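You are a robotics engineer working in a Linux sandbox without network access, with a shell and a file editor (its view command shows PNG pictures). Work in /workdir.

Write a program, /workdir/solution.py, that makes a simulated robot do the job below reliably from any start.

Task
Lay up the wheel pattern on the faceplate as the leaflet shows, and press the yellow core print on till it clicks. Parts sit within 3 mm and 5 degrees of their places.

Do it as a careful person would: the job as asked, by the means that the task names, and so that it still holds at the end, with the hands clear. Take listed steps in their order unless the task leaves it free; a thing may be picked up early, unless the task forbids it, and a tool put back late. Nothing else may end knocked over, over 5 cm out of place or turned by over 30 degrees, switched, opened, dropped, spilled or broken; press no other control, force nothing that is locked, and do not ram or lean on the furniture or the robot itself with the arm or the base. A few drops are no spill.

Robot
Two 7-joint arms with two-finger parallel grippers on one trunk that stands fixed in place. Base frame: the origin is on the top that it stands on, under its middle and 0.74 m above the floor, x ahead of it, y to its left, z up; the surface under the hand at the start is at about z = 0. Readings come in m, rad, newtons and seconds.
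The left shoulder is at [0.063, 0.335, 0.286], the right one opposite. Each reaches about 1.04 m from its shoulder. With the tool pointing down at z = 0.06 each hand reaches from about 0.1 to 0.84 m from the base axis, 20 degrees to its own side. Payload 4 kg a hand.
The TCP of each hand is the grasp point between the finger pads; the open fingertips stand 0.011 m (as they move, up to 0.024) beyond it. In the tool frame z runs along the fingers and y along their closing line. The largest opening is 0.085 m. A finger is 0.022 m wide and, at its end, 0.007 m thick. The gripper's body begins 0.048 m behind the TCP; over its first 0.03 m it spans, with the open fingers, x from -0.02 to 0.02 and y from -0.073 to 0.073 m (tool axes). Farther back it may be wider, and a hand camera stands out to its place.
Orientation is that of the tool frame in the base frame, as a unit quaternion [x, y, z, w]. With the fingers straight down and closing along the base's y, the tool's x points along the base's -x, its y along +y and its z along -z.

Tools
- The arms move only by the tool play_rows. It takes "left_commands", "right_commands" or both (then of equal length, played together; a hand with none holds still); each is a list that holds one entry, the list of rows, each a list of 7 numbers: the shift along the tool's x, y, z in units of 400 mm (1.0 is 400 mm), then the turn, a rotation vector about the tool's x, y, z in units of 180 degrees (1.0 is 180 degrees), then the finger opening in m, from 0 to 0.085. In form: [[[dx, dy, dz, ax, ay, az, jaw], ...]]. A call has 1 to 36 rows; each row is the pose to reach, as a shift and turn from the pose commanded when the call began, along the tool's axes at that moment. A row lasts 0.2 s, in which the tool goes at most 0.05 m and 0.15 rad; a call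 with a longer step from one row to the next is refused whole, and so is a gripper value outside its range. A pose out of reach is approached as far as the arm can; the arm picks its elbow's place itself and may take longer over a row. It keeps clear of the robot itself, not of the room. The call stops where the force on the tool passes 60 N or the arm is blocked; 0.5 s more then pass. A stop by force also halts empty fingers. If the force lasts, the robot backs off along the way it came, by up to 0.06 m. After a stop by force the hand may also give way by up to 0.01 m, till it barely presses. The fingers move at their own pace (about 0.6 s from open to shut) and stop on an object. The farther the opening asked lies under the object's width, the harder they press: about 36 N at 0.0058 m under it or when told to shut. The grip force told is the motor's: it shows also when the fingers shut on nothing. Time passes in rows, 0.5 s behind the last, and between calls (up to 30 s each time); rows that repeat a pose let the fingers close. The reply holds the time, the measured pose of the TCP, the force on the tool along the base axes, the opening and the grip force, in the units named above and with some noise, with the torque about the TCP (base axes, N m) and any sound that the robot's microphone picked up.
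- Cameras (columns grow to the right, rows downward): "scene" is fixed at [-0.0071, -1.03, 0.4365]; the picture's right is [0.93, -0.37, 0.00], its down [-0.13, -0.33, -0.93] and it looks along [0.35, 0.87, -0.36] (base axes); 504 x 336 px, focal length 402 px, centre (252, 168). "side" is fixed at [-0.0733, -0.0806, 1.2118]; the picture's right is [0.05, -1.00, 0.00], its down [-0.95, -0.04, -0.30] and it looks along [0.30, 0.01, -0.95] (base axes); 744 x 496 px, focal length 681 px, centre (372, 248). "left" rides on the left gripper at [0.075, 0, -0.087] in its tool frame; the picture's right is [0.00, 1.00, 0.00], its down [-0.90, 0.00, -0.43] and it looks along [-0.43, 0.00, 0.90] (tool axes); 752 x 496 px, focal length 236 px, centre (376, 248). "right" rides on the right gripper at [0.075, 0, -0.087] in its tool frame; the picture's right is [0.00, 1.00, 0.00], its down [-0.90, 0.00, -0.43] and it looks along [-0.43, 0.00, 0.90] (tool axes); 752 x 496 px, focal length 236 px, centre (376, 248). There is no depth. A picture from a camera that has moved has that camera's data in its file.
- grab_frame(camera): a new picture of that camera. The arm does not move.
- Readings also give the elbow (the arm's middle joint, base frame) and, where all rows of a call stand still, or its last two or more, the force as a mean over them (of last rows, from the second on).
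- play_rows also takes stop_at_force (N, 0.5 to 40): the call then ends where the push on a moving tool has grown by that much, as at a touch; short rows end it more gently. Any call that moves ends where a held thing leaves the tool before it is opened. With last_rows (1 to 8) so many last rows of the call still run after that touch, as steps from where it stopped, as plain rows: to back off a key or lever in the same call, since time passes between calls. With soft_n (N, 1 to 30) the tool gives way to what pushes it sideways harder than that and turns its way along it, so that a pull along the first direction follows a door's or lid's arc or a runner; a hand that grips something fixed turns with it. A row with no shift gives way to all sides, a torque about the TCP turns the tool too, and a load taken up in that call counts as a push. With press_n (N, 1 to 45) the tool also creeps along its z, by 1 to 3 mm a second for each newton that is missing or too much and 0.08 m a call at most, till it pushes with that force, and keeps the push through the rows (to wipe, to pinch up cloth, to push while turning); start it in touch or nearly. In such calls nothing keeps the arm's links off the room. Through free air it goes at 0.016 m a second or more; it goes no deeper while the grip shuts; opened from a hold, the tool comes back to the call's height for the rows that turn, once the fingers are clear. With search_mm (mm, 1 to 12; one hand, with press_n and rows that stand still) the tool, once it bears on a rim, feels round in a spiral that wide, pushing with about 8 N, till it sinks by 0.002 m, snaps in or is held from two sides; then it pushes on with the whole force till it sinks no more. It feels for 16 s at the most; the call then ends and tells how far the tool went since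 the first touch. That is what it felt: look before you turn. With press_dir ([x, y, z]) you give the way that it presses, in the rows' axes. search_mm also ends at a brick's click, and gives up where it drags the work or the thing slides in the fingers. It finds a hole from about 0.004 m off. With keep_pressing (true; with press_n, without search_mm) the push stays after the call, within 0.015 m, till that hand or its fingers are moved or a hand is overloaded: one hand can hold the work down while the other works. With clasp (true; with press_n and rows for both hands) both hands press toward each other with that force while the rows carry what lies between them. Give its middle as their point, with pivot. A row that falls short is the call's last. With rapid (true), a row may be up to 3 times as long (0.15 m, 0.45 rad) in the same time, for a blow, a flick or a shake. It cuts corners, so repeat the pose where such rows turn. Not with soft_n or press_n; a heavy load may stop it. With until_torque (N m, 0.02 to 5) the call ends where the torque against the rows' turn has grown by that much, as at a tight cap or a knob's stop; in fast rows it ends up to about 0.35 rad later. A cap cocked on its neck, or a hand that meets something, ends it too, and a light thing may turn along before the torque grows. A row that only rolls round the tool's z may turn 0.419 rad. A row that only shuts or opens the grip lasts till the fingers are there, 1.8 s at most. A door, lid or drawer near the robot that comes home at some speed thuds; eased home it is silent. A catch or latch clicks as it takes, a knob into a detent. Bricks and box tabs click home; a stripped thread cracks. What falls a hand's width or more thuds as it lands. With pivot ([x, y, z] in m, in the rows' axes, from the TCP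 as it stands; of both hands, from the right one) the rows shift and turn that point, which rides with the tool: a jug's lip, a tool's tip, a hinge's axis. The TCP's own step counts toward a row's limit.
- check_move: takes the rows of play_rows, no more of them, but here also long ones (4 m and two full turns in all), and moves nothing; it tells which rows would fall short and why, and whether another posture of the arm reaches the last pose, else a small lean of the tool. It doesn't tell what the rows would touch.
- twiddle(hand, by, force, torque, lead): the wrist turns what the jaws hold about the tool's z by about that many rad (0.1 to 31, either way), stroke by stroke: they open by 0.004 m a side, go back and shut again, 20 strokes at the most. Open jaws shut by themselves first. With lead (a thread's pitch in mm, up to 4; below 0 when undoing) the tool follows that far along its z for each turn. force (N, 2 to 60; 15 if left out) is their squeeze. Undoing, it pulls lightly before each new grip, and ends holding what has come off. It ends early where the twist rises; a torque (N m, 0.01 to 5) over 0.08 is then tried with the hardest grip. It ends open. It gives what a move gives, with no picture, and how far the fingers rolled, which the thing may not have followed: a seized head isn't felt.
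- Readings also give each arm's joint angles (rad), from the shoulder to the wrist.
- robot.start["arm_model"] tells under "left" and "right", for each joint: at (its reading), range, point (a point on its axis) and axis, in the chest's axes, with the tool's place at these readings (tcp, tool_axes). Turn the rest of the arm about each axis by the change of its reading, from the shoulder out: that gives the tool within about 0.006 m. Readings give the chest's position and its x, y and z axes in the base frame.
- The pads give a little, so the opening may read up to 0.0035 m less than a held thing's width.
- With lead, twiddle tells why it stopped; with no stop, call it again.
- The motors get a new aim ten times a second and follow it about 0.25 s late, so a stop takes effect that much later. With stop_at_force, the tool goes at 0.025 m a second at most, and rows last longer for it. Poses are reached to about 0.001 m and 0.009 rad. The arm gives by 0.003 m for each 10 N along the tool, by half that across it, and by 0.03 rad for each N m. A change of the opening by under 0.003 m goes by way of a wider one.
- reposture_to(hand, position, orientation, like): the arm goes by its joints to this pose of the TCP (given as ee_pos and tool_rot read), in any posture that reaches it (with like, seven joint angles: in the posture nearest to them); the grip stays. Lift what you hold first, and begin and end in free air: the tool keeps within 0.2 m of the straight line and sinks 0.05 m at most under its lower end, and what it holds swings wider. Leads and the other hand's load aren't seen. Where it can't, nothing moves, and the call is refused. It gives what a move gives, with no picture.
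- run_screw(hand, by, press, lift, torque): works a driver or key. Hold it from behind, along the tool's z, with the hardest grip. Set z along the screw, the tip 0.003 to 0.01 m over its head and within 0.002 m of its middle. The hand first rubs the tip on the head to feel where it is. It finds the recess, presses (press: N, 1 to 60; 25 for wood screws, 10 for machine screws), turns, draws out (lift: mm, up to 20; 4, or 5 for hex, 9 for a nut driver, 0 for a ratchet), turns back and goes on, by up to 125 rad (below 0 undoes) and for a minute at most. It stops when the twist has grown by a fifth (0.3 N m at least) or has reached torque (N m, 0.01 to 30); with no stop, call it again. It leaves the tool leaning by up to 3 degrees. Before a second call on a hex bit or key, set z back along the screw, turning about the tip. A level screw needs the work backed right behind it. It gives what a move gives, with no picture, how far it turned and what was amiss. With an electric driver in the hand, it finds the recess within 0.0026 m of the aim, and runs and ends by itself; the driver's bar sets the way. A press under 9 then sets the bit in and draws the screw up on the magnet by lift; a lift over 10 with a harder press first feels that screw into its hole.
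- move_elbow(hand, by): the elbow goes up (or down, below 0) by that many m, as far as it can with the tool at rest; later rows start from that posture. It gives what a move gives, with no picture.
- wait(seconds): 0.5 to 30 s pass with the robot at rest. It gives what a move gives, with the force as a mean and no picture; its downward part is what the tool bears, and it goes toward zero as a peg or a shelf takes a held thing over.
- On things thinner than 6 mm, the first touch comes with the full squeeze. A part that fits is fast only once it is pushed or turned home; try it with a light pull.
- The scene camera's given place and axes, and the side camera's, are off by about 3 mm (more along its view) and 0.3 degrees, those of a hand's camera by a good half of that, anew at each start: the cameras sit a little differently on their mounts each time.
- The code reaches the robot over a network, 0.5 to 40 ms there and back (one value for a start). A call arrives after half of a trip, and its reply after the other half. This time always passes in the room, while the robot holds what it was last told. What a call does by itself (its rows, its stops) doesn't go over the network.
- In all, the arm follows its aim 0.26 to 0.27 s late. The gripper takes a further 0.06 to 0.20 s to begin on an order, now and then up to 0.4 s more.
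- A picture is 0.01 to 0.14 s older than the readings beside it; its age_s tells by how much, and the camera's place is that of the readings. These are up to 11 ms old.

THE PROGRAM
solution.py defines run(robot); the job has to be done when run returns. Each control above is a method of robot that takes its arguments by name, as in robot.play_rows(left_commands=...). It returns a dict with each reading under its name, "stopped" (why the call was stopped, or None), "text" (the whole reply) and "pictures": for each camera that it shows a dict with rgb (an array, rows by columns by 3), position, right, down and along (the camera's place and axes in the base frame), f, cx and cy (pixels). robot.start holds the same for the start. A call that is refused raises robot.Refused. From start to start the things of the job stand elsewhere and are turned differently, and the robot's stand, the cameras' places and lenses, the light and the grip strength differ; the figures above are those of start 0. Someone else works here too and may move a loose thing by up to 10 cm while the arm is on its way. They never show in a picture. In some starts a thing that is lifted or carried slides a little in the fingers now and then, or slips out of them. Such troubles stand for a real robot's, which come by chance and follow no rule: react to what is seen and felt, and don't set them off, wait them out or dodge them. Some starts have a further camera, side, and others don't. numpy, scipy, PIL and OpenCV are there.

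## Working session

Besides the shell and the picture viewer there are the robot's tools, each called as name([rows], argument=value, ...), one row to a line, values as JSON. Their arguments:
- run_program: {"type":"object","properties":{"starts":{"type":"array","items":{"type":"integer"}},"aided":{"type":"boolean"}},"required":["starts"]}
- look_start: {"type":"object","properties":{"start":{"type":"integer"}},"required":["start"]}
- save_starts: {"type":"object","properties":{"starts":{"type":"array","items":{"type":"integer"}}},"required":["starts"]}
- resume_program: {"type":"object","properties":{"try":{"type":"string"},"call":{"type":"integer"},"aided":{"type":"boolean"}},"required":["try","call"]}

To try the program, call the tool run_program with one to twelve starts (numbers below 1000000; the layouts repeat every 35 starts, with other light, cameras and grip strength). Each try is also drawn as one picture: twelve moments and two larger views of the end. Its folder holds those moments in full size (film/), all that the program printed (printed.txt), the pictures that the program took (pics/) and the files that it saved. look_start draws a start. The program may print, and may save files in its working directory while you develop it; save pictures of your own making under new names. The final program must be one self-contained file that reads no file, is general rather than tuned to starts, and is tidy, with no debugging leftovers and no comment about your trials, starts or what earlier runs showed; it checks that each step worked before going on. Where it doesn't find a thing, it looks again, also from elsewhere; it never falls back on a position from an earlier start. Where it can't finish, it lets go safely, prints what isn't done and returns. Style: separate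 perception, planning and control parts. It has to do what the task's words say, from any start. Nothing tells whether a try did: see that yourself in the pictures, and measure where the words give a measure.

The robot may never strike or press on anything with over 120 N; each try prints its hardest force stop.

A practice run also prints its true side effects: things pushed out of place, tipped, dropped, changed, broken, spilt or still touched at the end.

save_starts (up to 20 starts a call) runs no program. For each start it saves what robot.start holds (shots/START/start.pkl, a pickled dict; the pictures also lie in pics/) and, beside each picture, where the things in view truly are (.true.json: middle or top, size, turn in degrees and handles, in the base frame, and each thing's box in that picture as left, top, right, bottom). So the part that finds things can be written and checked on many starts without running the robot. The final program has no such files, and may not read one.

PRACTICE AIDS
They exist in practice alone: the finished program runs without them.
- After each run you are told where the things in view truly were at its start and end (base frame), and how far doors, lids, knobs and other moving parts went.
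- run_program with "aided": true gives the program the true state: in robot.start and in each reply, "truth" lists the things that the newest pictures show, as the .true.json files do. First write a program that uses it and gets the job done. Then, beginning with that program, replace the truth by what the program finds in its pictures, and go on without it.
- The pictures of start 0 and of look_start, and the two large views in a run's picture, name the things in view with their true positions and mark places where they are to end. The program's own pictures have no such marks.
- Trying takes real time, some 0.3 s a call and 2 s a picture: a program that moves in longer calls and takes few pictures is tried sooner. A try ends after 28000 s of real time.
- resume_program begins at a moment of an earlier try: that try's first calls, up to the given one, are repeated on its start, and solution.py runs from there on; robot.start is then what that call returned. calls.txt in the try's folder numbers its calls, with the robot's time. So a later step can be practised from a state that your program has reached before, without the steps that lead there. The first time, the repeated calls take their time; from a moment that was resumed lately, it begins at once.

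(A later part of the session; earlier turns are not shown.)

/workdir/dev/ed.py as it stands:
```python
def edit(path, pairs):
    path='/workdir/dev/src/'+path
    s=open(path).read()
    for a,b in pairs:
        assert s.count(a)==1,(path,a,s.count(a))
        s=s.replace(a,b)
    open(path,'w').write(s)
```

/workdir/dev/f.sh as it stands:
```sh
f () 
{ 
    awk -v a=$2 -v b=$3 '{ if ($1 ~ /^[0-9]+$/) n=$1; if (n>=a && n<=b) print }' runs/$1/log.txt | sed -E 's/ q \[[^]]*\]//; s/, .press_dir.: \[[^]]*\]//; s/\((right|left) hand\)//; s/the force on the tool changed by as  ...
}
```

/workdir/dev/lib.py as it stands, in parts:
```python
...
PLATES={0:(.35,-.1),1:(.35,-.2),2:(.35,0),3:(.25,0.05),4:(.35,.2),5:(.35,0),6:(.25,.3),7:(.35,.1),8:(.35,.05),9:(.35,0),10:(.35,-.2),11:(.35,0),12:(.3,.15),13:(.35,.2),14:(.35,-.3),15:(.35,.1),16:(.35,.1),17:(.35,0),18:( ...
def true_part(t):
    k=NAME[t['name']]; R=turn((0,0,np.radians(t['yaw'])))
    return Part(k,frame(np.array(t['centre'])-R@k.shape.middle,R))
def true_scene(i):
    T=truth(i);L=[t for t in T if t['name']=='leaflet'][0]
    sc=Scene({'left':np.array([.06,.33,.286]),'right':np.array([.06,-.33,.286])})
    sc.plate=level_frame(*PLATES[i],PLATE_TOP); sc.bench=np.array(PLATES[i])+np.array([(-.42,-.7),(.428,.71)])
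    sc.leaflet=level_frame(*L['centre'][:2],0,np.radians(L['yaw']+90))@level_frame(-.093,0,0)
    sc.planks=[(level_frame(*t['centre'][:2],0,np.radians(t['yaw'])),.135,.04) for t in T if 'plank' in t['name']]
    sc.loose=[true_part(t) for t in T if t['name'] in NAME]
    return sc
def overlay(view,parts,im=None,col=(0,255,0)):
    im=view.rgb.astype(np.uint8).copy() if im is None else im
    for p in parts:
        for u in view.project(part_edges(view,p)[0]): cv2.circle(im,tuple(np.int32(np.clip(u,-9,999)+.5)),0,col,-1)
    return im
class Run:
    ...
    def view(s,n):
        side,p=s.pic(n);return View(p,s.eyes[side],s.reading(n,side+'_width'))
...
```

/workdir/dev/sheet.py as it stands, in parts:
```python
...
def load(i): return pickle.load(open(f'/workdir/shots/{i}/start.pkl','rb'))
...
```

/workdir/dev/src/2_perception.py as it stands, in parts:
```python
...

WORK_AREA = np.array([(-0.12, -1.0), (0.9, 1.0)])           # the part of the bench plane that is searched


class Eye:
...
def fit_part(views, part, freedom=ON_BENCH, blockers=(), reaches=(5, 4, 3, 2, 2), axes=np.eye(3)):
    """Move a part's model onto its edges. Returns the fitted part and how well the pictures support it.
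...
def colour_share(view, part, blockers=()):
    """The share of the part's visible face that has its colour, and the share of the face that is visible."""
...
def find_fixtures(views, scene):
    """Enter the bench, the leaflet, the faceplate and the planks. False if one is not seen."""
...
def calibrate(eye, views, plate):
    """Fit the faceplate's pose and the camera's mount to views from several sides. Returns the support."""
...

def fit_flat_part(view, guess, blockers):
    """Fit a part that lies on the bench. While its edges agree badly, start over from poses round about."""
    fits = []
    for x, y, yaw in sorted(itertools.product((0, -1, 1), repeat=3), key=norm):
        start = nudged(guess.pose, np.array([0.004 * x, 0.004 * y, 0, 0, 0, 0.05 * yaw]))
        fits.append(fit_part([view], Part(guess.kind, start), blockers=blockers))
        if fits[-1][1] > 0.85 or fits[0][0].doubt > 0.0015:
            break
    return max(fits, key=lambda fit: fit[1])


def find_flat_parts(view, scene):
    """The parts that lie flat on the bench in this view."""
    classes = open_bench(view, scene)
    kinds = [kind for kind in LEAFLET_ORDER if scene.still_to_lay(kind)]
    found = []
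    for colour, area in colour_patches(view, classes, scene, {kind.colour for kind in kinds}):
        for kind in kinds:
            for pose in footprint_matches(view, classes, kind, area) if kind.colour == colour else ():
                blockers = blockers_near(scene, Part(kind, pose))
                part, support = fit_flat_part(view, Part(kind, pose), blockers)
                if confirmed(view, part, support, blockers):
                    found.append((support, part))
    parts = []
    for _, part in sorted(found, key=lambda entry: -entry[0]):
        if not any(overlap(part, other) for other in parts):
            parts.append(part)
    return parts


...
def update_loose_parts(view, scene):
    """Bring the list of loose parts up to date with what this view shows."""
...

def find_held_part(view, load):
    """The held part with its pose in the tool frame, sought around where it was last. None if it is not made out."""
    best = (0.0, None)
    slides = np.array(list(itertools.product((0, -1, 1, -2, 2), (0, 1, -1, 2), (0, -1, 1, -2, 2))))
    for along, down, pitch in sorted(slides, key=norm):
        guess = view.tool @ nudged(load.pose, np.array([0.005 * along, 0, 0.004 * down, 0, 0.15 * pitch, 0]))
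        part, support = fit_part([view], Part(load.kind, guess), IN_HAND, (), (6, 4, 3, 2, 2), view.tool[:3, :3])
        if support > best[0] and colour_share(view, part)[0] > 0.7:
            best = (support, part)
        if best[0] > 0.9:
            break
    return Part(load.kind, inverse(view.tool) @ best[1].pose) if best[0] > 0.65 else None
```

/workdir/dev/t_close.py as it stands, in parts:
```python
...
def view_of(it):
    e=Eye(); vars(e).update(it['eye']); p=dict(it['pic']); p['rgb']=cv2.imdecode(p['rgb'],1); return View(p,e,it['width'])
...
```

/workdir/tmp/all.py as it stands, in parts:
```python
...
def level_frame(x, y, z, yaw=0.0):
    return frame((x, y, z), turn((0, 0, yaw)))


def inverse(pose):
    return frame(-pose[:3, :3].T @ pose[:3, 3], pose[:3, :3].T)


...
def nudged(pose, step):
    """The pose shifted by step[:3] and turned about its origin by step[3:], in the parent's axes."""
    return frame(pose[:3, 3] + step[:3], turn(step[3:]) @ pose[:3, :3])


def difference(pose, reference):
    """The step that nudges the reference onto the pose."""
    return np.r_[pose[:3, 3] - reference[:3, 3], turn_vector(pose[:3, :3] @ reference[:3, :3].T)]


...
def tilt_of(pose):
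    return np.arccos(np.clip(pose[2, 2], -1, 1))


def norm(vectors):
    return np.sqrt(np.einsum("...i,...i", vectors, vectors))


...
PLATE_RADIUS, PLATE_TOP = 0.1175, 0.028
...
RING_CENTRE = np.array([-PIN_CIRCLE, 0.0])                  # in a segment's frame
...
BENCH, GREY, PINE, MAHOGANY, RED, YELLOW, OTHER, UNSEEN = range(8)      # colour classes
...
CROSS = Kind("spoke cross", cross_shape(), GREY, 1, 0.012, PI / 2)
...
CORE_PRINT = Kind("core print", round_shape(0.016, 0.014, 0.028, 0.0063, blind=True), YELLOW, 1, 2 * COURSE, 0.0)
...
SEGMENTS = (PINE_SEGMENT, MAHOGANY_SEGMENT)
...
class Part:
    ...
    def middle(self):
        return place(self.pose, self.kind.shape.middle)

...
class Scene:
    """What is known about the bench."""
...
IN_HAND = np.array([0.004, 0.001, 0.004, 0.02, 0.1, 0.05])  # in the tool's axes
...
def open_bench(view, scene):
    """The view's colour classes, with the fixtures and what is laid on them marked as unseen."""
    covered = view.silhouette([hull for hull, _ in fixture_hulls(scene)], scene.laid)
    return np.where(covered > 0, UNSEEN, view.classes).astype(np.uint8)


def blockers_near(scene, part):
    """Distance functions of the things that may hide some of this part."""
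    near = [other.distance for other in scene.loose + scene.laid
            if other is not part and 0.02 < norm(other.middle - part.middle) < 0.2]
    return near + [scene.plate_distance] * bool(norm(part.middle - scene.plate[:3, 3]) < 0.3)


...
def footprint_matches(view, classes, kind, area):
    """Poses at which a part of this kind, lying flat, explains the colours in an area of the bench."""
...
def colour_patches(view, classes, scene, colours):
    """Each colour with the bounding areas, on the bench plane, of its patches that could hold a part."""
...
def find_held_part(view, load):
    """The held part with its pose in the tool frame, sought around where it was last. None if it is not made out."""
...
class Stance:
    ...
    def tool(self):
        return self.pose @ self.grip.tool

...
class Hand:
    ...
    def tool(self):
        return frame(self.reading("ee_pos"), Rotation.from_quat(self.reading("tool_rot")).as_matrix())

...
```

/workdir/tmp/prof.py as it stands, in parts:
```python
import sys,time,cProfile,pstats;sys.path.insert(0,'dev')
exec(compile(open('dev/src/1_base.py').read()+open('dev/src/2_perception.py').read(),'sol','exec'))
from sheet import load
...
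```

View /workdir/tmp/c2.png

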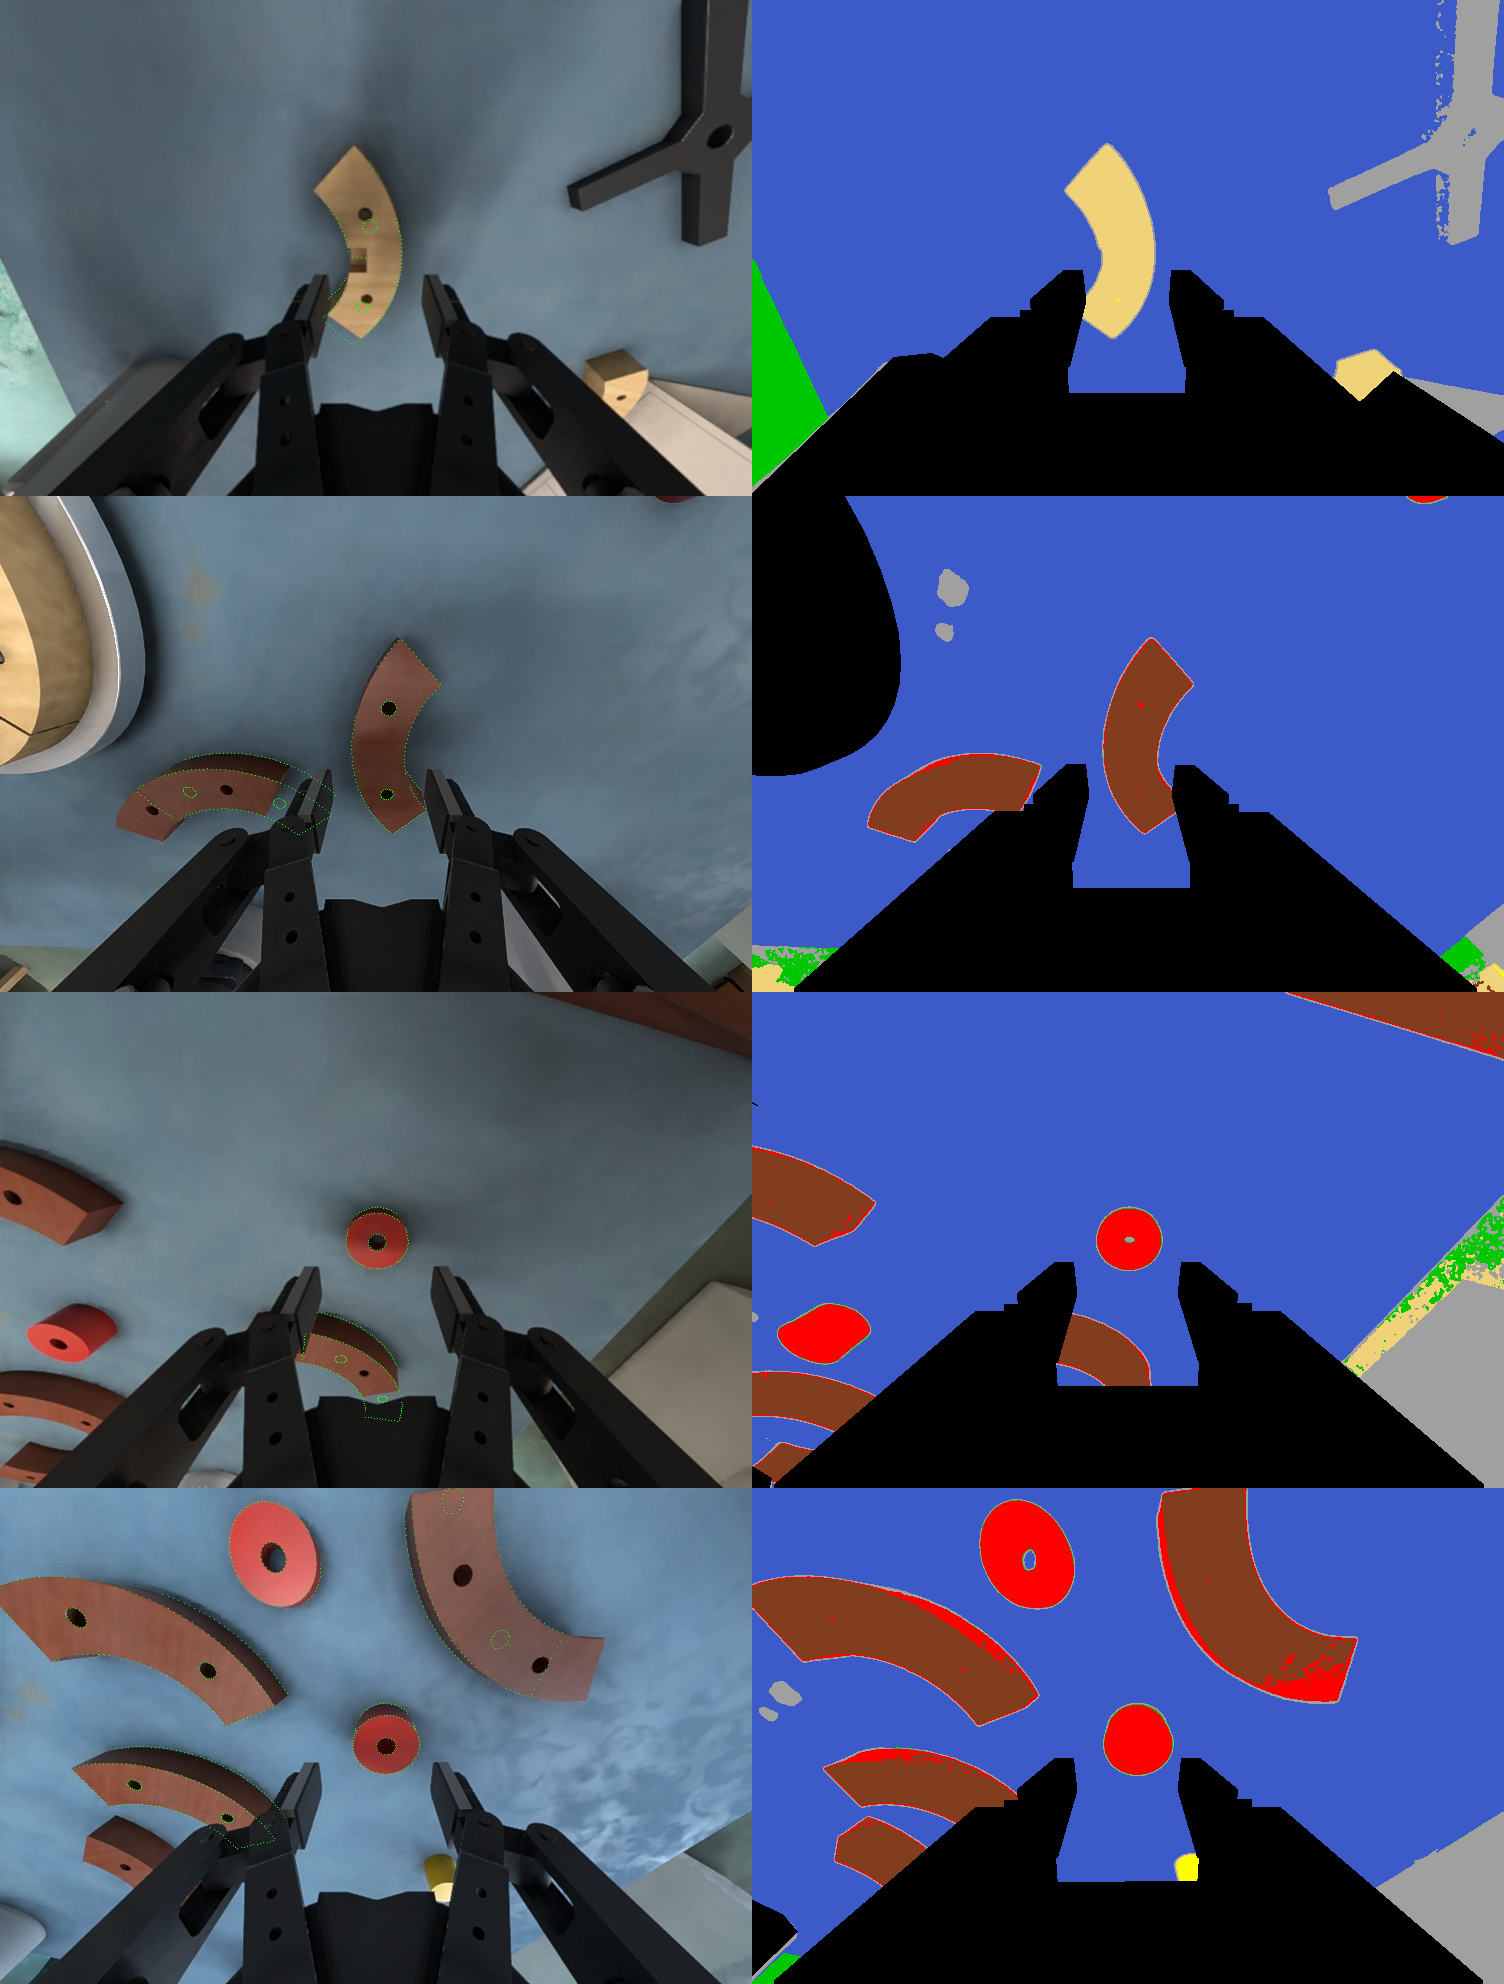

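```bash
cd /workdir/dev; python - <<'EOF'
from ed import edit
s=open('src/2_perception.py').read()
a=s.index('def fit_flat_part'); b=s.index('def find_flat_parts')
s=s[:a]+'''def mistakable_moves(kind):
    """Moves in a part's own frame that leave many of its edges in line, the smallest first."""
    if kind in SEGMENTS:
        centre = level_frame(*RING_CENTRE, 0.0)
        return [centre @ level_frame(0, 0, 0, 0.07 * k) @ inverse(centre) for k in sorted(range(-11, 12), key=abs)[1:]]
    steps = sorted(itertools.product((0, -1, 1), repeat=3), key=np.linalg.norm)[1:] if kind is CROSS else []
    return [level_frame(0.003 * x, 0.003 * y, 0, 0.045 * yaw) for x, y, yaw in steps]


def fit_flat_part(view, guess, blockers):
    """Fit a part that lies on the bench. If its colour is there but its edges agree badly, start over nearby."""
    first, support = best = fit_part([view], guess, blockers=blockers)
    if support > 0.35 and colour_share(view, first, blockers)[0] > 0.7:
        for move in mistakable_moves(guess.kind):
            if best[1] > 0.88:
                break
            again = fit_part([view], Part(guess.kind, first.pose @ move), blockers=blockers)
            best = max(best, again, key=lambda fit: fit[1])
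    return best


'''+s[b:]
open('src/2_perception.py','w').write(s)
EOF
time python t_close.py
```

```text
missed 017_start49 257 mahogany segment
tall hub 54 mean [0.5518 0.     0.9677] max [1.1654 0.     1.    ] min support 0.923728813559322
low hub 40 mean [0.7263 0.     0.9909] max [1.4843 0.     1.    ] min support 0.9397590361445783
pine segment 152 mean [0.7847 0.2588 0.9895] max [1.6636 0.7631 1.    ] min support 0.959731543624161
spoke cross 41 mean [0.8681 0.1934 0.9661] max [1.7126 0.6344 1.    ] min support 0.923728813559322
mahogany segment 153 mean [0.7425 0.2606 0.9859] max [1.7197 0.727  1.    ] min support 0.8939393939393939
core print 38 mean [0.7221 0.     0.9628] max [1.4733 0.     1.    ] min support 0.863013698630137
cpu 273.676048607 false 0
real	4m43.987s
user	4m26.160s
sys	0m9.772s
```

```bash
cd /workdir/dev; cat > ../tmp/c3.py <<'EOF'
import sys; sys.path.insert(0,'/workdir/dev')
from t_close import *
items=pickle.load(open('/workdir/tmp/close.pkl','rb'))
it=next(it for it in items if '017_start49' in it['run'] and it['n']==257)
v=view_of(it); sc=true_scene(it['i']); sc.plate=v.eye.plate
parts=[true_part(t) for t in it['T']]; tp=true_part(it['t'])
sc.laid=[p for p in parts if p.middle[2]>.03]; sc.loose=[p for p in parts if p.middle[2]<.03]
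classes=open_bench(v,sc); ims=[]
for colour,area in colour_patches(v,classes,sc,[MAHOGANY]):
    for p in footprint_matches(v,classes,tp.kind,area):
        b=blockers_near(sc,Part(tp.kind,p))
        q,s=fit_part([v],Part(tp.kind,p),blockers=b); print('guess',difference(p,tp.pose),'first',s,difference(q.pose,tp.pose)); ims.append(overlay(v,[q]))
        for m in mistakable_moves(tp.kind):
            r,s=fit_part([v],Part(tp.kind,q.pose@m),blockers=b); print('   ',round(s,2),difference(r.pose,tp.pose)[[0,1,5]],colour_share(v,r,b))
q,s=fit_part([v],tp); print(s,difference(q.pose,tp.pose)); ims.append(overlay(v,[q]))
cv2.imwrite('/workdir/tmp/c3.png',cv2.resize(np.hstack([i[100:400,250:520] for i in (ims[0],ims[-1])]),None,fx=2.5,fy=2.5,interpolation=cv2.INTER_NEAREST)[...,::-1])
EOF
python ../tmp/c3.py
```

```text
guess [-0.0017 -0.0025  0.      0.      0.     -0.0349] first 0.6067415730337079 [-0.0003 -0.0005 -0.     -0.      0.     -0.0139]
    0.61 [-0.0086 -0.0008 -0.0968] (np.float64(0.9), np.float64(1.0))
    0.65 [0.0019 0.0004 0.0264] (np.float64(1.0), np.float64(1.0))
    0.6 [-0.0088 -0.0008 -0.0998] (np.float64(0.9), np.float64(1.0))
    0.59 [0.012  0.0027 0.1469] (np.float64(0.84), np.float64(1.0))
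    0.51 [-0.0219 -0.0003 -0.251 ] (np.float64(0.8723404255319149), np.float64(0.94))
    0.59 [0.0162 0.004  0.1975] (np.float64(0.82), np.float64(1.0))
    0.54 [-0.029   0.0008 -0.3345] (np.float64(0.8636363636363636), np.float64(0.88))
    0.57 [0.0243 0.0073 0.3   ] (np.float64(0.8085106382978723), np.float64(0.94))
    0.52 [-0.0291  0.0008 -0.3361] (np.float64(0.8636363636363636), np.float64(0.88))
    0.58 [0.0272 0.0088 0.3366] (np.float64(0.8222222222222222), np.float64(0.9))
    0.51 [-0.037   0.0028 -0.4296] (np.float64(0.8571428571428571), np.float64(0.84))
    0.55 [0.0343 0.0129 0.4322] (np.float64(0.8292682926829268), np.float64(0.82))
    0.53 [-0.0416  0.0043 -0.4864] (np.float64(0.875), np.float64(0.8))
    0.51 [0.0371 0.0148 0.4712] (np.float64(0.8048780487804879), np.float64(0.82))
    0.54 [-0.0502  0.0079 -0.5933] (np.float64(0.8157894736842105), np.float64(0.76))
    0.5 [0.042  0.0185 0.5429] (np.float64(0.8157894736842105), np.float64(0.76))
    0.56 [-0.0498  0.0077 -0.5894] (np.float64(0.8157894736842105), np.float64(0.76))
    0.57 [0.0477 0.0235 0.6314] (np.float64(0.7777777777777778), np.float64(0.72))
    0.52 [-0.0572  0.0117 -0.6851] (np.float64(0.8), np.float64(0.7))
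    0.53 [0.0515 0.0275 0.6967] (np.float64(0.7941176470588235), np.float64(0.68))
    0.62 [-0.064   0.0162 -0.7779] (np.float64(0.8125), np.float64(0.64))
    0.7 [0.0565 0.0335 0.7865] (np.float64(0.7741935483870968), np.float64(0.62))
1.0 [-0.0001  0.      0.      0.     -0.      0.0022]
```

View /workdir/tmp/c3.png

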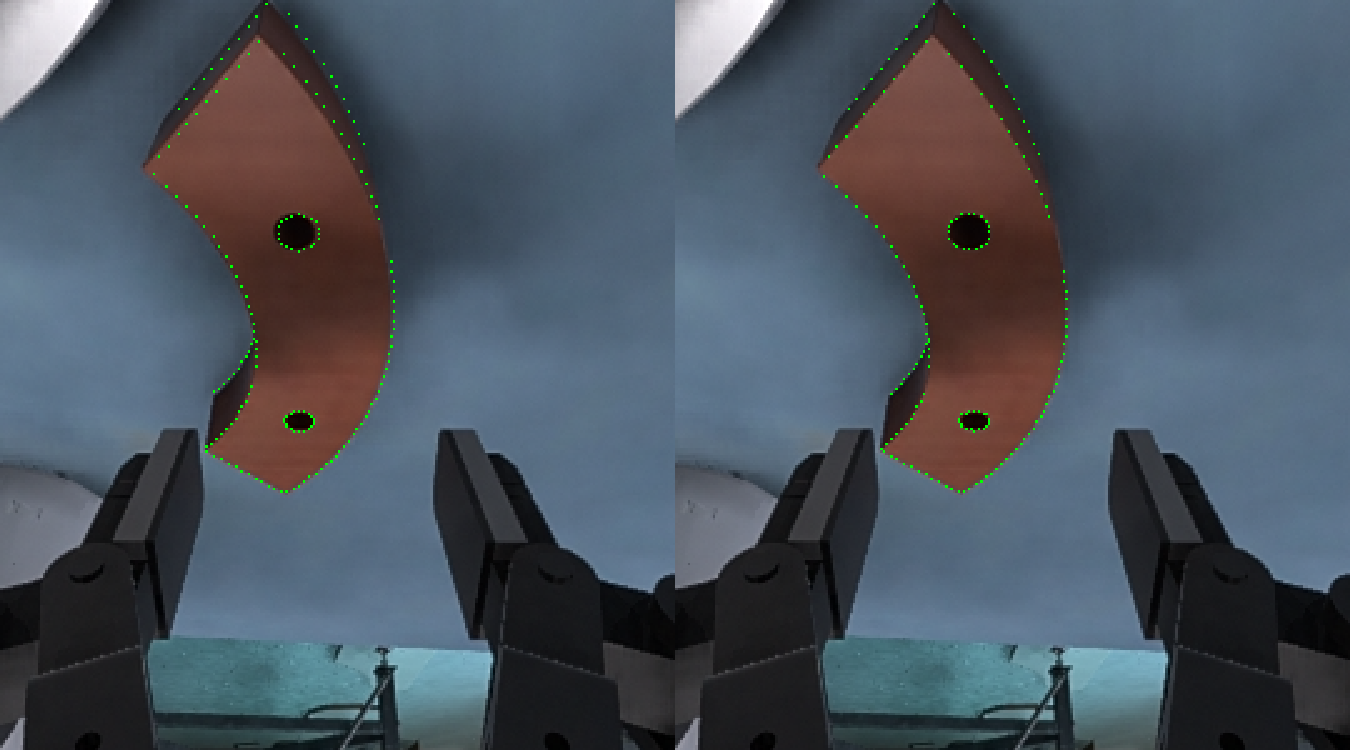

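```bash
cd /workdir/dev; python - <<'EOF'
s=open('src/2_perception.py').read()
a=s.index('def mistakable_moves'); b=s.index('def find_flat_parts')
s=s[:a]+'''def mistakable_moves(kind):
    """Moves in a part's own frame that leave many of its edges in line, the smallest first."""
    if kind in SEGMENTS:
        centre = level_frame(*RING_CENTRE, 0.0)
        return [centre @ level_frame(0, 0, 0, 0.07 * k) @ inverse(centre) for k in sorted(range(-11, 12), key=abs)]
    steps = sorted(itertools.product((0, -1, 1), repeat=3), key=np.linalg.norm) if kind is CROSS else []
    return [level_frame(0.003 * x, 0.003 * y, 0, 0.045 * yaw) for x, y, yaw in steps]


def fit_flat_part(view, guess, blockers):
    """Fit a part that lies on the bench. If its colour is there but its edges agree badly, start over nearby."""
    part, support = fit_part([view], guess, blockers=blockers)
    doubtful = 0.35 < support < CLEAR_FIT and colour_share(view, part, blockers)[0] > 0.7
    refits = (fit_part([view], Part(part.kind, part.pose @ move), blockers=blockers)
              for move in mistakable_moves(part.kind) if doubtful)
    return next((refit for refit in refits if refit[1] > CLEAR_FIT), (part, support))


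'''+s[b:]
s=s.replace('''# the part of the bench plane that is searched
''','''# the part of the bench plane that is searched
CLEAR_FIT = 0.87                                            # the share of confirmed edges that leaves no doubt
''')
open('src/2_perception.py','w').write(s)
EOF
(time python t_close.py) > ../tmp/close.out 2>&1 &
cat > t_survey.py <<'EOF'
"""survey views of the recorded runs: parts found against the truth at the start"""
from lib import *
tot=miss=false=0;t0=time.process_time()
for d in sorted(glob.glob('/workdir/runs/01[89]_*')):
    i=int(d.split('start')[1])%35
    R=Run(d); V=[R.view(n) for n in R.pics[:6]]
    sc=Scene({'left':np.array([.06,.33,.286]),'right':np.array([.06,-.33,.286])})
    assert find_fixtures(V,sc)
    R.calibrate(level_frame(*PLATES[i],PLATE_TOP)); sc.plate=R.eyes['right'].plate
    for v in V: update_loose_parts(v,sc)
    T=true_scene(i).loose
    m=[t for t in T if not any(p.kind is t.kind and norm(p.middle-t.middle)<.008 for p in sc.loose)]
    f=[p for p in sc.loose if not any(p.kind is t.kind and norm(p.middle-t.middle)<.008 for t in T)]
    tot+=len(T);miss+=len(m);false+=len(f)
    if m or f: print(d[-11:],'missed',[(t.kind.name,t.middle[:2]) for t in m],'false',[(t.kind.name,t.middle[:2]) for t in f])
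print(tot,miss,false,time.process_time()-t0)
EOF
sleep 3; python t_survey.py; wait; cat ../tmp/close.out
```

```text
018_start58 missed [('tall hub', array([ 0.352, -0.4  ]))] false [('low hub', array([ 0.3459, -0.3996]))]
018_start59 missed [('pine segment', array([ 0.141, -0.189])), ('pine segment', array([ 0.123, -0.019])), ('tall hub', array([ 0.564, -0.458]))] false [('low hub', array([ 0.5657, -0.4592])), ('pine segment', array([ 0.1478, -0.1776]))]
018_start70 missed [('tall hub', array([ 0.222, -0.165]))] false [('low hub', array([ 0.216 , -0.1703]))]
018_start71 missed [('tall hub', array([ 0.31, -0.5 ]))] false [('low hub', array([ 0.3109, -0.4933]))]
018_start73 missed [('tall hub', array([ 0.131, -0.058]))] false [('low hub', array([ 0.1219, -0.0612]))]
018_start74 missed [('mahogany segment', array([0.147, 0.002])), ('tall hub', array([ 0.396, -0.261]))] false [('low hub', array([ 0.3921, -0.256 ]))]
018_start75 missed [('mahogany segment', array([0.188, 0.029])), ('tall hub', array([ 0.345, -0.351]))] false [('low hub', array([ 0.3389, -0.3493]))]
018_start76 missed [('low hub', array([ 0.181, -0.022])), ('tall hub', array([ 0.37 , -0.043]))] false [('low hub', array([ 0.3686, -0.0433]))]
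018_start78 missed [('tall hub', array([ 0.286, -0.405]))] false [('low hub', array([ 0.2853, -0.3964]))]
018_start79 missed [('tall hub', array([ 0.348, -0.35 ]))] false [('low hub', array([ 0.3426, -0.3489]))]
019_start80 missed [('tall hub', array([ 0.265, -0.631]))] false [('low hub', array([ 0.265 , -0.6265]))]
019_start81 missed [('tall hub', array([ 0.364, -0.229]))] false [('low hub', array([ 0.3621, -0.2338]))]
019_start84 missed [('tall hub', array([ 0.585, -0.761]))] false [('low hub', array([ 0.5937, -0.7626]))]
019_start85 missed [('mahogany segment', array([ 0.158, -0.032])), ('tall hub', array([ 0.297, -0.05 ]))] false [('low hub', array([ 0.292 , -0.0499]))]
019_start86 missed [('mahogany segment', array([ 0.206, -0.158])), ('tall hub', array([ 0.45 , -0.275]))] false [('low hub', array([ 0.4462, -0.2707])), ('mahogany segment', array([ 0.1508, -0.1795]))]
019_start87 missed [('low hub', array([ 0.469, -0.074])), ('tall hub', array([ 0.126, -0.14 ]))] false [('low hub', array([ 0.1161, -0.1428])), ('tall hub', array([ 0.4673, -0.0716]))]
019_start88 missed [('tall hub', array([ 0.513, -0.184]))] false [('low hub', array([ 0.5129, -0.177 ]))]
019_start91 missed [('mahogany segment', array([ 0.102, -0.026])), ('tall hub', array([ 0.245, -0.236]))] false [('low hub', array([ 0.2388, -0.2335]))]
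288 27 21 326.686458987
tall hub 54 mean [0.5518 0.     0.9677] max [1.1654 0.     1.    ] min support 0.923728813559322
low hub 40 mean [0.7263 0.     0.9909] max [1.4843 0.     1.    ] min support 0.9397590361445783
pine segment 152 mean [0.7847 0.2588 0.9895] max [1.6636 0.7631 1.    ] min support 0.959731543624161
spoke cross 41 mean [0.868  0.1931 0.9659] max [1.7126 0.6344 1.    ] min support 0.923728813559322
mahogany segment 154 mean [0.7385 0.2597 0.986 ] max [1.7197 0.727  1.    ] min support 0.8939393939393939
core print 38 mean [0.7221 0.     0.9628] max [1.4733 0.     1.    ] min support 0.863013698630137
cpu 264.16120533099996 false 0

real	4m32.134s
user	4m17.170s
sys	0m8.993s
```

```bash
cd /workdir/dev; cat > ../tmp/c4.py <<'EOF'
import sys; sys.path.insert(0,'/workdir/dev')
from t_close import *
items=pickle.load(open('/workdir/tmp/held.pkl','rb'))
res={};ims=[]
for it in items:
    if it['t'].get('tilt',0)>1.5: continue
    v=view_of(it); tp=true_part(it['t'])
    q,s=fit_part([v],tp,IN_HAND,(),(6,4,3,2,2),v.tool[:3,:3])
    e=difference(q.pose,tp.pose)
    res.setdefault(tp.kind.name,[]).append((s,norm(e[:2])*1000,e[2]*1000,np.degrees(tilt_of(q.pose))))
    if s<.86 or tilt_of(q.pose)>.06:
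        print(it['run'][-11:],it['n'],tp.kind.name,it['t'].get('tilt'),round(s,2),e)
        if tp.kind is CORE_PRINT and len(ims)<8: ims.append(np.vstack([v.rgb.astype(np.uint8)[220:360,306:446],overlay(v,[q])[220:360,306:446]]))
for k,r in res.items(): r=np.array(r); print(k,len(r),'mean',r.mean(0),'min',r.min(0),'max',r.max(0))
cv2.imwrite('/workdir/tmp/c4.png',cv2.resize(np.hstack(ims[-4:]),None,fx=3,fy=3,interpolation=cv2.INTER_CUBIC)[...,::-1])
print([ (it['t']) for it in items if '019_start88' in it['run'] and it['n']==323])
EOF
python ../tmp/c4.py
```

```text
017_start57 214 spoke cross 0 0.85 [-0.0018  0.0003 -0.0011 -0.0081  0.0013  0.0132]
019_start83 263 mahogany segment 0 0.75 [-0.0007 -0.0001  0.0015 -0.0163  0.0024  0.0126]
019_start84 290 mahogany segment 0 0.84 [-0.0005 -0.0012 -0.0015 -0.0004  0.0082 -0.0038]
019_start85 199 mahogany segment 0 0.85 [-0.0003  0.0001  0.0001  0.0072  0.0034 -0.0008]
019_start88 276 mahogany segment 1 0.63 [ 0.0012  0.0009  0.0024  0.0194 -0.0268  0.0226]
019_start90 241 mahogany segment 0 0.79 [ 0.0012 -0.0003  0.001   0.012  -0.0008  0.019 ]
low hub 35 mean [ 0.976   0.8464 -0.3568  0.7394] min [ 0.8615  0.1322 -1.8127  0.0974] max [1.     1.7669 0.8465 3.1876]
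pine segment 143 mean [ 0.9778  0.7816 -0.1355  0.3122] min [ 0.8955  0.0789 -0.7972  0.0414] max [1.     1.8492 0.5643 0.8507]
spoke cross 36 mean [ 0.9427  0.8371 -0.5483  0.5313] min [ 0.8485  0.1934 -1.8296  0.1216] max [0.9818 1.8408 0.4523 1.2273]
mahogany segment 143 mean [ 0.9551  0.7682 -0.4292  0.4408] min [ 0.6296  0.1036 -1.5468  0.0317] max [1.     1.933  2.3901 1.8947]
tall hub 36 mean [0.9753 0.7224 0.4451 0.4141] min [ 0.8953  0.2276 -0.6516  0.132 ] max [1.     1.766  1.1259 0.9015]
core print 36 mean [ 0.9616  0.7438 -0.0532  0.4508] min [ 0.8696  0.0656 -1.0253  0.0138] max [1.     1.4265 0.9866 1.1402]Traceback (most recent call last):
  File "/workdir/dev/../tmp/c4.py", line 15, in <module>
    cv2.imwrite('/workdir/tmp/c4.png',cv2.resize(np.hstack(ims[-4:]),None,fx=3,fy=3,interpolation=cv2.INTER_CUBIC)[...,::-1])
                                                 ~~~~~~~~~^^^^^^^^^^
    return _nx.concatenate(arrs, 1, dtype=dtype, casting=casting)
           ~~~~~~~~~~~~~~~^^^^^^^^^^^^^^^^^^^^^^^^^^^^^^^^^^^^^^^
ValueError: need at least one array to concatenate
```

View /workdir/tmp/c4.png

```text
The path /workdir/tmp/c4.png does not exist. Please provide a valid path.
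```

```bash
cd /workdir/dev; cat > ../tmp/c5.py <<'EOF'
import sys; sys.path.insert(0,'/workdir/dev')
from t_close import *
items=pickle.load(open('/workdir/tmp/held.pkl','rb'))
ims=[]
for r,n in (('019_start88',323),('019_start88',276),('019_start83',263)):
    it=next(it for it in items if r in it['run'] and it['n']==n); print(it['t'])
    v=view_of(it); tp=true_part(it['t'])
    ld=find_held_part(v,Part(tp.kind,inverse(v.tool)@tp.pose)); q=Part(tp.kind,v.tool@ld.pose)
    print(difference(q.pose,tp.pose),fit_part([v],q,reaches=())[1])
    sl=(slice(230,370),slice(306,446)) if tp.kind is CORE_PRINT else (slice(100,400),slice(226,526))
    ims.append(cv2.resize(np.vstack([v.rgb.astype(np.uint8)[sl],overlay(v,[q])[sl]]),(450,900),interpolation=cv2.INTER_CUBIC))
cv2.imwrite('/workdir/tmp/c4.png',np.hstack(ims)[...,::-1])
EOF
python ../tmp/c5.py
```

```text
{'name': 'core print', 'centre': [0.351, 0.2, 0.129], 'size': [0.031, 0.031, 0.028], 'yaw': -51.0, 'tilt': 1, 'foot_top_z': [0.115, 0.144]}
[ 0.0007  0.0006 -0.0001  0.0137 -0.0008  0.0006] 0.9047619047619048
{'name': 'mahogany segment', 'centre': [0.296, 0.257, 0.108], 'size': [0.056, 0.146, 0.024], 'yaw': 134.0, 'tilt': 1, 'foot_top_z': [0.096, 0.121]}
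[-0.     -0.0013 -0.0007 -0.0054  0.007  -0.0024] 0.926605504587156
{'name': 'mahogany segment', 'centre': [0.403, 0.144, 0.109], 'size': [0.056, 0.146, 0.024], 'yaw': -45.0, 'tilt': 0, 'foot_top_z': [0.097, 0.122]}
[-0.0001  0.0014 -0.0004  0.0074 -0.005   0.0032] 0.89
```

View /workdir/tmp/c4.png

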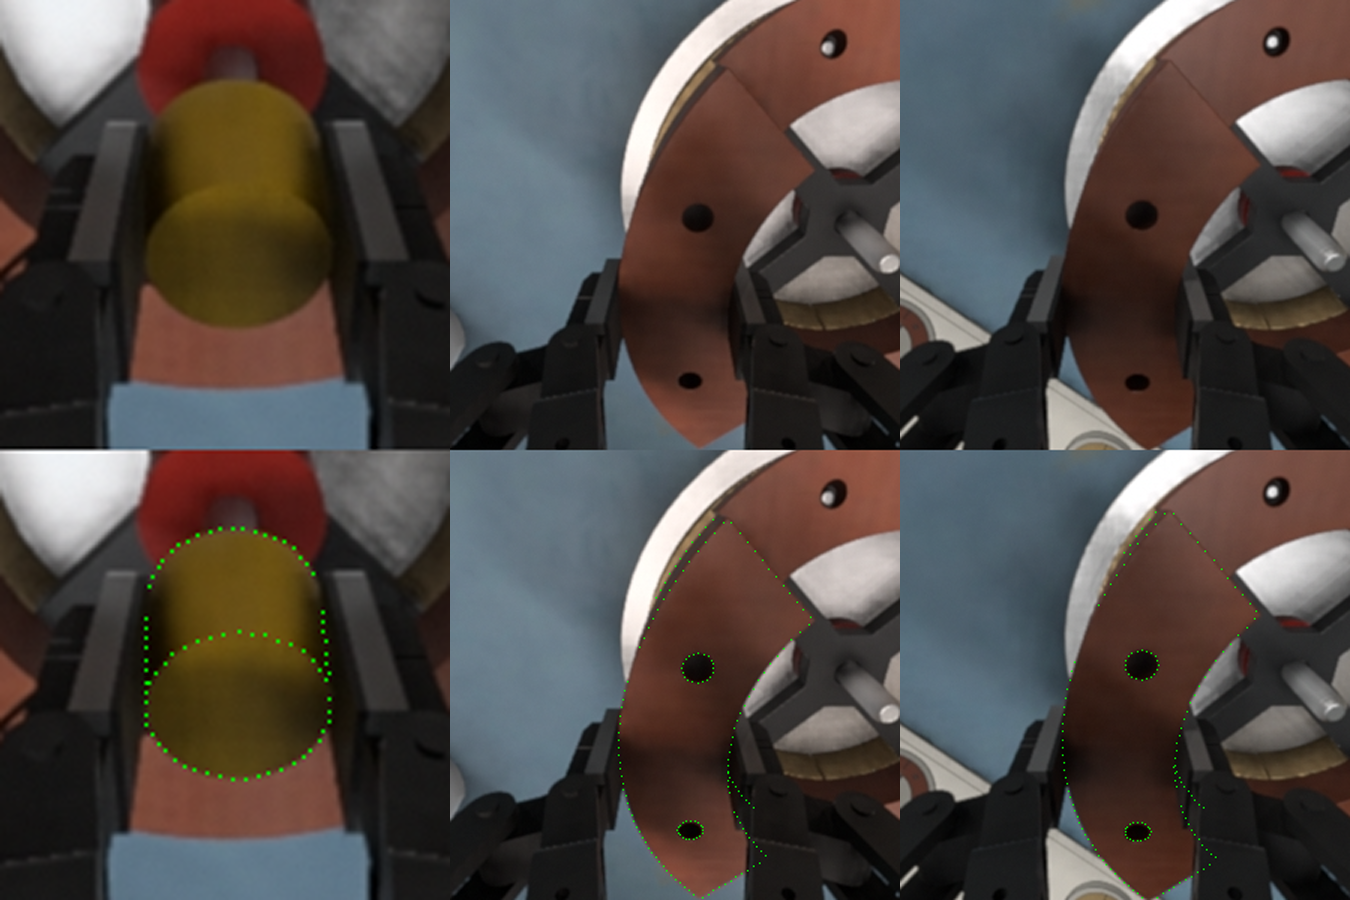

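```bash
cd /workdir/dev; cat > t_held.py <<'EOF'
from t_close import *
items=pickle.load(open('/workdir/tmp/held.pkl','rb'))
rng=np.random.default_rng(1);res={};t0=time.process_time()
for it in items:
    if it['t'].get('tilt',0)>1.5: continue
    v=view_of(it); tp=true_part(it['t'])
    for rep in range(4 if tp.kind.shape.radii or tp.kind is CROSS else 1):
        big=rep%2 if tp.kind not in SEGMENTS else rng.random()<.5
        step=np.array([rng.normal(0,.003 if big else .001),rng.normal(0,.0004),-rng.uniform(0,.009) if big else rng.normal(0,.001),0,rng.normal(0,.01),rng.normal(0,.02)])
        ld=find_held_part(v,Part(tp.kind,nudged(inverse(v.tool)@tp.pose,step)))
        if ld is None: print('none',it['run'][-11:],it['n'],tp.kind.name,step); continue
        q=Part(tp.kind,v.tool@ld.pose); e=difference(q.pose,tp.pose)
        res.setdefault(tp.kind.name,[]).append((norm(e[:2])*1000,abs(e[2])*1000,np.degrees(tilt_of(q.pose))))
        if norm(e[:2])>.0025 or abs(e[2])>.003 or tilt_of(q.pose)>.065: print('off',it['run'][-11:],it['n'],tp.kind.name,e[:3]*1000,np.degrees(tilt_of(q.pose)).round(1),round(fit_part([v],q,reaches=())[1],2))
for k,r in res.items(): r=np.array(r); print(k,len(r),'mean',r.mean(0),'max',r.max(0))
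print('cpu',time.process_time()-t0)
EOF
python t_held.py > ../tmp/held_old.out 2>&1 &
sleep 4
python - <<'EOF'
s=open('src/2_perception.py').read()
a=s.index('def find_held_part')
s=s[:a]+'''def find_held_part(view, load):
    """The held part with its pose in the tool frame, sought around where it was last. None if it is not made out."""
    best, best_merit = None, 0.65
    slides = np.array(list(itertools.product((0, -1, 1, -2, 2), (0, 1, -1, 2), (0, -1, 1, -2, 2))))
    for along, down, pitch in sorted(slides, key=norm):
        guess = view.tool @ nudged(load.pose, np.array([0.005 * along, 0, 0.004 * down, 0, 0.15 * pitch, 0]))
        part, support = fit_part([view], Part(load.kind, guess), IN_HAND, (), (6, 4, 3, 2, 2), view.tool[:3, :3])
        held = inverse(view.tool) @ part.pose
        merit = support - 0.5 * max(norm(difference(held, load.pose)[3:]) - 0.04, 0)    # a turn needs good evidence
        if merit > best_merit and colour_share(view, part)[0] > 0.7:
            best, best_merit = Part(load.kind, held), merit
        if best_merit > 0.9:
            break
    return best
'''
open('src/2_perception.py','w').write(s)
EOF
python t_held.py > ../tmp/held_new.out 2>&1; wait; cat ../tmp/held_old.out; echo; cat ../tmp/held_new.out
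```

```text
off 017_start53 327 core print [ 0.7717 -0.2888 -0.9924] 8.9 0.91
off 017_start55 323 core print [-2.2118 -2.2515 -1.9057] 5.1 1.0
off 018_start73 63 low hub [-0.7304 -1.3014  1.6903] 5.6 0.93
off 018_start77 303 tall hub [-0.156   1.4047  0.0198] 4.4 0.95
off 019_start80 63 low hub [ 0.8785 -1.8792  0.4372] 8.9 0.97
off 019_start80 63 low hub [ 0.7922 -1.8541  0.284 ] 8.7 0.97
off 019_start80 63 low hub [ 0.8354 -1.9048  0.4541] 9.1 0.97
off 019_start80 63 low hub [ 0.6922 -1.9508  0.5768] 9.6 0.98
off 019_start88 323 core print [ 1.2378  1.0413 -1.1608] 9.4 0.91
off 019_start88 323 core print [ 1.3114  1.2075 -1.0585] 9.9 0.91
low hub 140 mean [0.871  0.5015 0.9409] max [2.0799 1.8269 9.6011]
pine segment 143 mean [0.7865 0.2861 0.3169] max [1.8606 0.8029 1.0061]
spoke cross 144 mean [0.8369 0.5856 0.5324] max [2.0339 1.8277 1.2445]
mahogany segment 143 mean [0.7719 0.5143 0.4341] max [1.949  1.5521 1.1243]
tall hub 144 mean [0.7355 0.5759 0.4613] max [1.8392 1.2618 4.396 ]
core print 144 mean [0.7776 0.4427 0.6663] max [3.1562 1.9057 9.9094]
cpu 247.639868876

off 017_start55 323 core print [-2.2118 -2.2515 -1.9057] 5.1 1.0
off 018_start73 63 low hub [-0.7304 -1.3014  1.6903] 5.6 0.93
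off 018_start77 303 tall hub [-0.156   1.4047  0.0198] 4.4 0.95
off 019_start80 63 low hub [ 0.8785 -1.8792  0.4372] 8.9 0.97
off 019_start80 63 low hub [ 0.7922 -1.8541  0.284 ] 8.7 0.97
off 019_start80 63 low hub [ 0.8354 -1.9048  0.4541] 9.1 0.97
off 019_start80 63 low hub [ 0.6922 -1.9508  0.5768] 9.6 0.98
off 019_start88 323 core print [ 1.1345  0.9254 -1.4216] 9.6 0.95
low hub 140 mean [0.871  0.5015 0.9409] max [2.0799 1.8269 9.6011]
pine segment 143 mean [0.7865 0.2861 0.3169] max [1.8606 0.8029 1.0061]
spoke cross 144 mean [0.8369 0.5856 0.5324] max [2.0339 1.8277 1.2445]
mahogany segment 143 mean [0.7719 0.5143 0.4341] max [1.949  1.5521 1.1243]
tall hub 144 mean [0.7355 0.5759 0.4613] max [1.8392 1.2618 4.396 ]
core print 144 mean [0.771  0.4328 0.5433] max [3.1562 1.9057 9.5895]
cpu 256.619894852
```

```bash
cd /workdir/dev; cat > ../tmp/c6.py <<'EOF'
import sys; sys.path.insert(0,'/workdir/dev')
from t_close import *
items=pickle.load(open('/workdir/tmp/held.pkl','rb'))
r={}
for it in items: r.setdefault(it['t']['name'],[]).append(it['t'].get('tilt',0))
for k,v in r.items(): print(k,sorted(Counter(v).items()))
it=next(it for it in items if '019_start80' in it['run'] and it['n']==63); print(it['t'])
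v=view_of(it); tp=true_part(it['t'])
ld=find_held_part(v,Part(tp.kind,inverse(v.tool)@tp.pose)); q=Part(tp.kind,v.tool@ld.pose)
sl=(slice(220,360),slice(306,446))
cv2.imwrite('/workdir/tmp/c4.png',cv2.resize(np.hstack([v.rgb.astype(np.uint8)[sl],overlay(v,[q])[sl],overlay(v,[tp])[sl]]),None,fx=3.5,fy=3.5,interpolation=cv2.INTER_CUBIC)[...,::-1])
EOF
python ../tmp/c6.py; . f.sh; cd ..; f 019_start80 56 74 200;  grep -h "^find_held" runs/01[0-9]_*/log.txt | awk '{gsub(/[\[\]]/," "); if ($7>5||$7<-5) print}' | head -20
```

```text
low hub [(0, 27), (1, 8), (2, 1)]
notched pine segment [(0, 133), (1, 10), (3, 3), (4, 1)]
spoke cross [(0, 34), (1, 2), (2, 1)]
mahogany segment [(0, 130), (1, 13), (4, 1)]
tall hub [(0, 29), (1, 7)]
core print [(0, 27), (1, 9), (2, 1)]
{'name': 'low hub', 'centre': [0.351, -0.201, 0.121], 'size': [0.044, 0.042, 0.012], 'yaw': -116.0, 'tilt': 0, 'foot_top_z': [0.115, 0.127]}
  56 pic left
update_loose_parts [0.7s] spok 0.473,0.340,55; pine 0.316,0.027,3; pine 0.422,0.056,15; pine 0.579,0.066,-91; pine 0.198,-0.061,134; maho 0.408,-0.428,1; maho 0.484,-0.428,-1; core 0.574,-0.479,-0; ta
  57 play l 2  t 127.4 [0.1592, -0.292, 0.0709] w 0.0592 F [-0.7, -0.2, 0.0]  
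  58 play l 11 {'stop_at_force': 6} t 130.2 [0.1588, -0.2918, 0.0257] w 0.0592 F [-0.1, 0.1, -0.6]  
  59 play l 3  t 131.7 [0.1588, -0.2917, 0.0257] w 0.0437 F [-0.1, 0.2, -0.1]  
  60 play l 5  t 133.2 [0.1588, -0.2919, 0.0762] w 0.0437 F [0.5, 0.9, 0.3]  
pick_up [1.0s] True
  62 play l 15  t 136.8 [0.351, -0.1896, 0.1406] w 0.0437 F [0.1, 0.4, 0.0]  
  63 pic left
find_held_part [0.1s] [ 0.9 -0.2 -1.2  0.  -3.8  0. ]
  65 play l 4  t 138.5 [0.3507, -0.1873, 0.1182] w 0.0437 F [0.1, 0.4, -1.1]  
  66 play l 12 {'stop_at_force': 3} t 140.6 [0.3506, -0.1871, 0.1122] w 0.0437 F [0.6, -0.4, -0.2] stopped in row 8 : FORCE
  67 play l 3 {'press_n': 5, 'search_mm': 4} t 158.8 [0.3504, -0.1844, 0.0522] w 0.0423 F [-0.9, -0.5, 0.7] stopped in row 3 : it sank and bears again, or is held from two sides; the commanded pose is
thread [0.0s] (True, 'height', 0.5, 'off', ([-0.5,  3.7,  0.5, -1. ,  0.6,  0.4]))
  68 play l 3  t 160.3 [0.3504, -0.1844, 0.0522] w 0.0599 F [0.2, 0.0, 0.1]  
  69 play l 7  t 162.3 [0.3495, -0.1841, 0.1296] w 0.0599 F [0.6, -0.2, 0.5]  
  70 pic left
confirm_seat [0.1s] (True, 'low hub', 'support', 0.89, ([ 1. ,  0.4,  0.3, -0.3,  0.2,  0. ]))
seat [0.5s] True
  72 play l 36  t 173.7 [0.3793, 0.6253, 0.3269] w 0.0599 F [-0.1, -0.2, -0.5]  
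  73 play l 4  t 175.0 [0.3026, 0.6676, 0.3511] w 0.0599 F [0.3, -0.5, -0.2]  
  74 repo l 0  t 179.0 [0.3023, 0.668, 0.3503] w 0.0599 F [0.2, 0.5, -0.8]  
choose [2.7s] ('pine segment', [('right', 0.2, ([ 0.191, -0.054,  0.027]), ([-21.,   0.,  -0.])), ('right', 0.3, ([ 0.35 , -0.114,  0.055]), ([-37.,   0.,   0.]))], 0.0)
find_held_part  0.0s    0.5 -0.1 -0.2  0.7  5.3  0.1 
find_held_part  0.2s   -1.4 -0.  -1.   0.8 -5.9  0.4 
find_held_part  2.7s   -0.8  0.1  0.1  0.2  9.5 -0.2 
```

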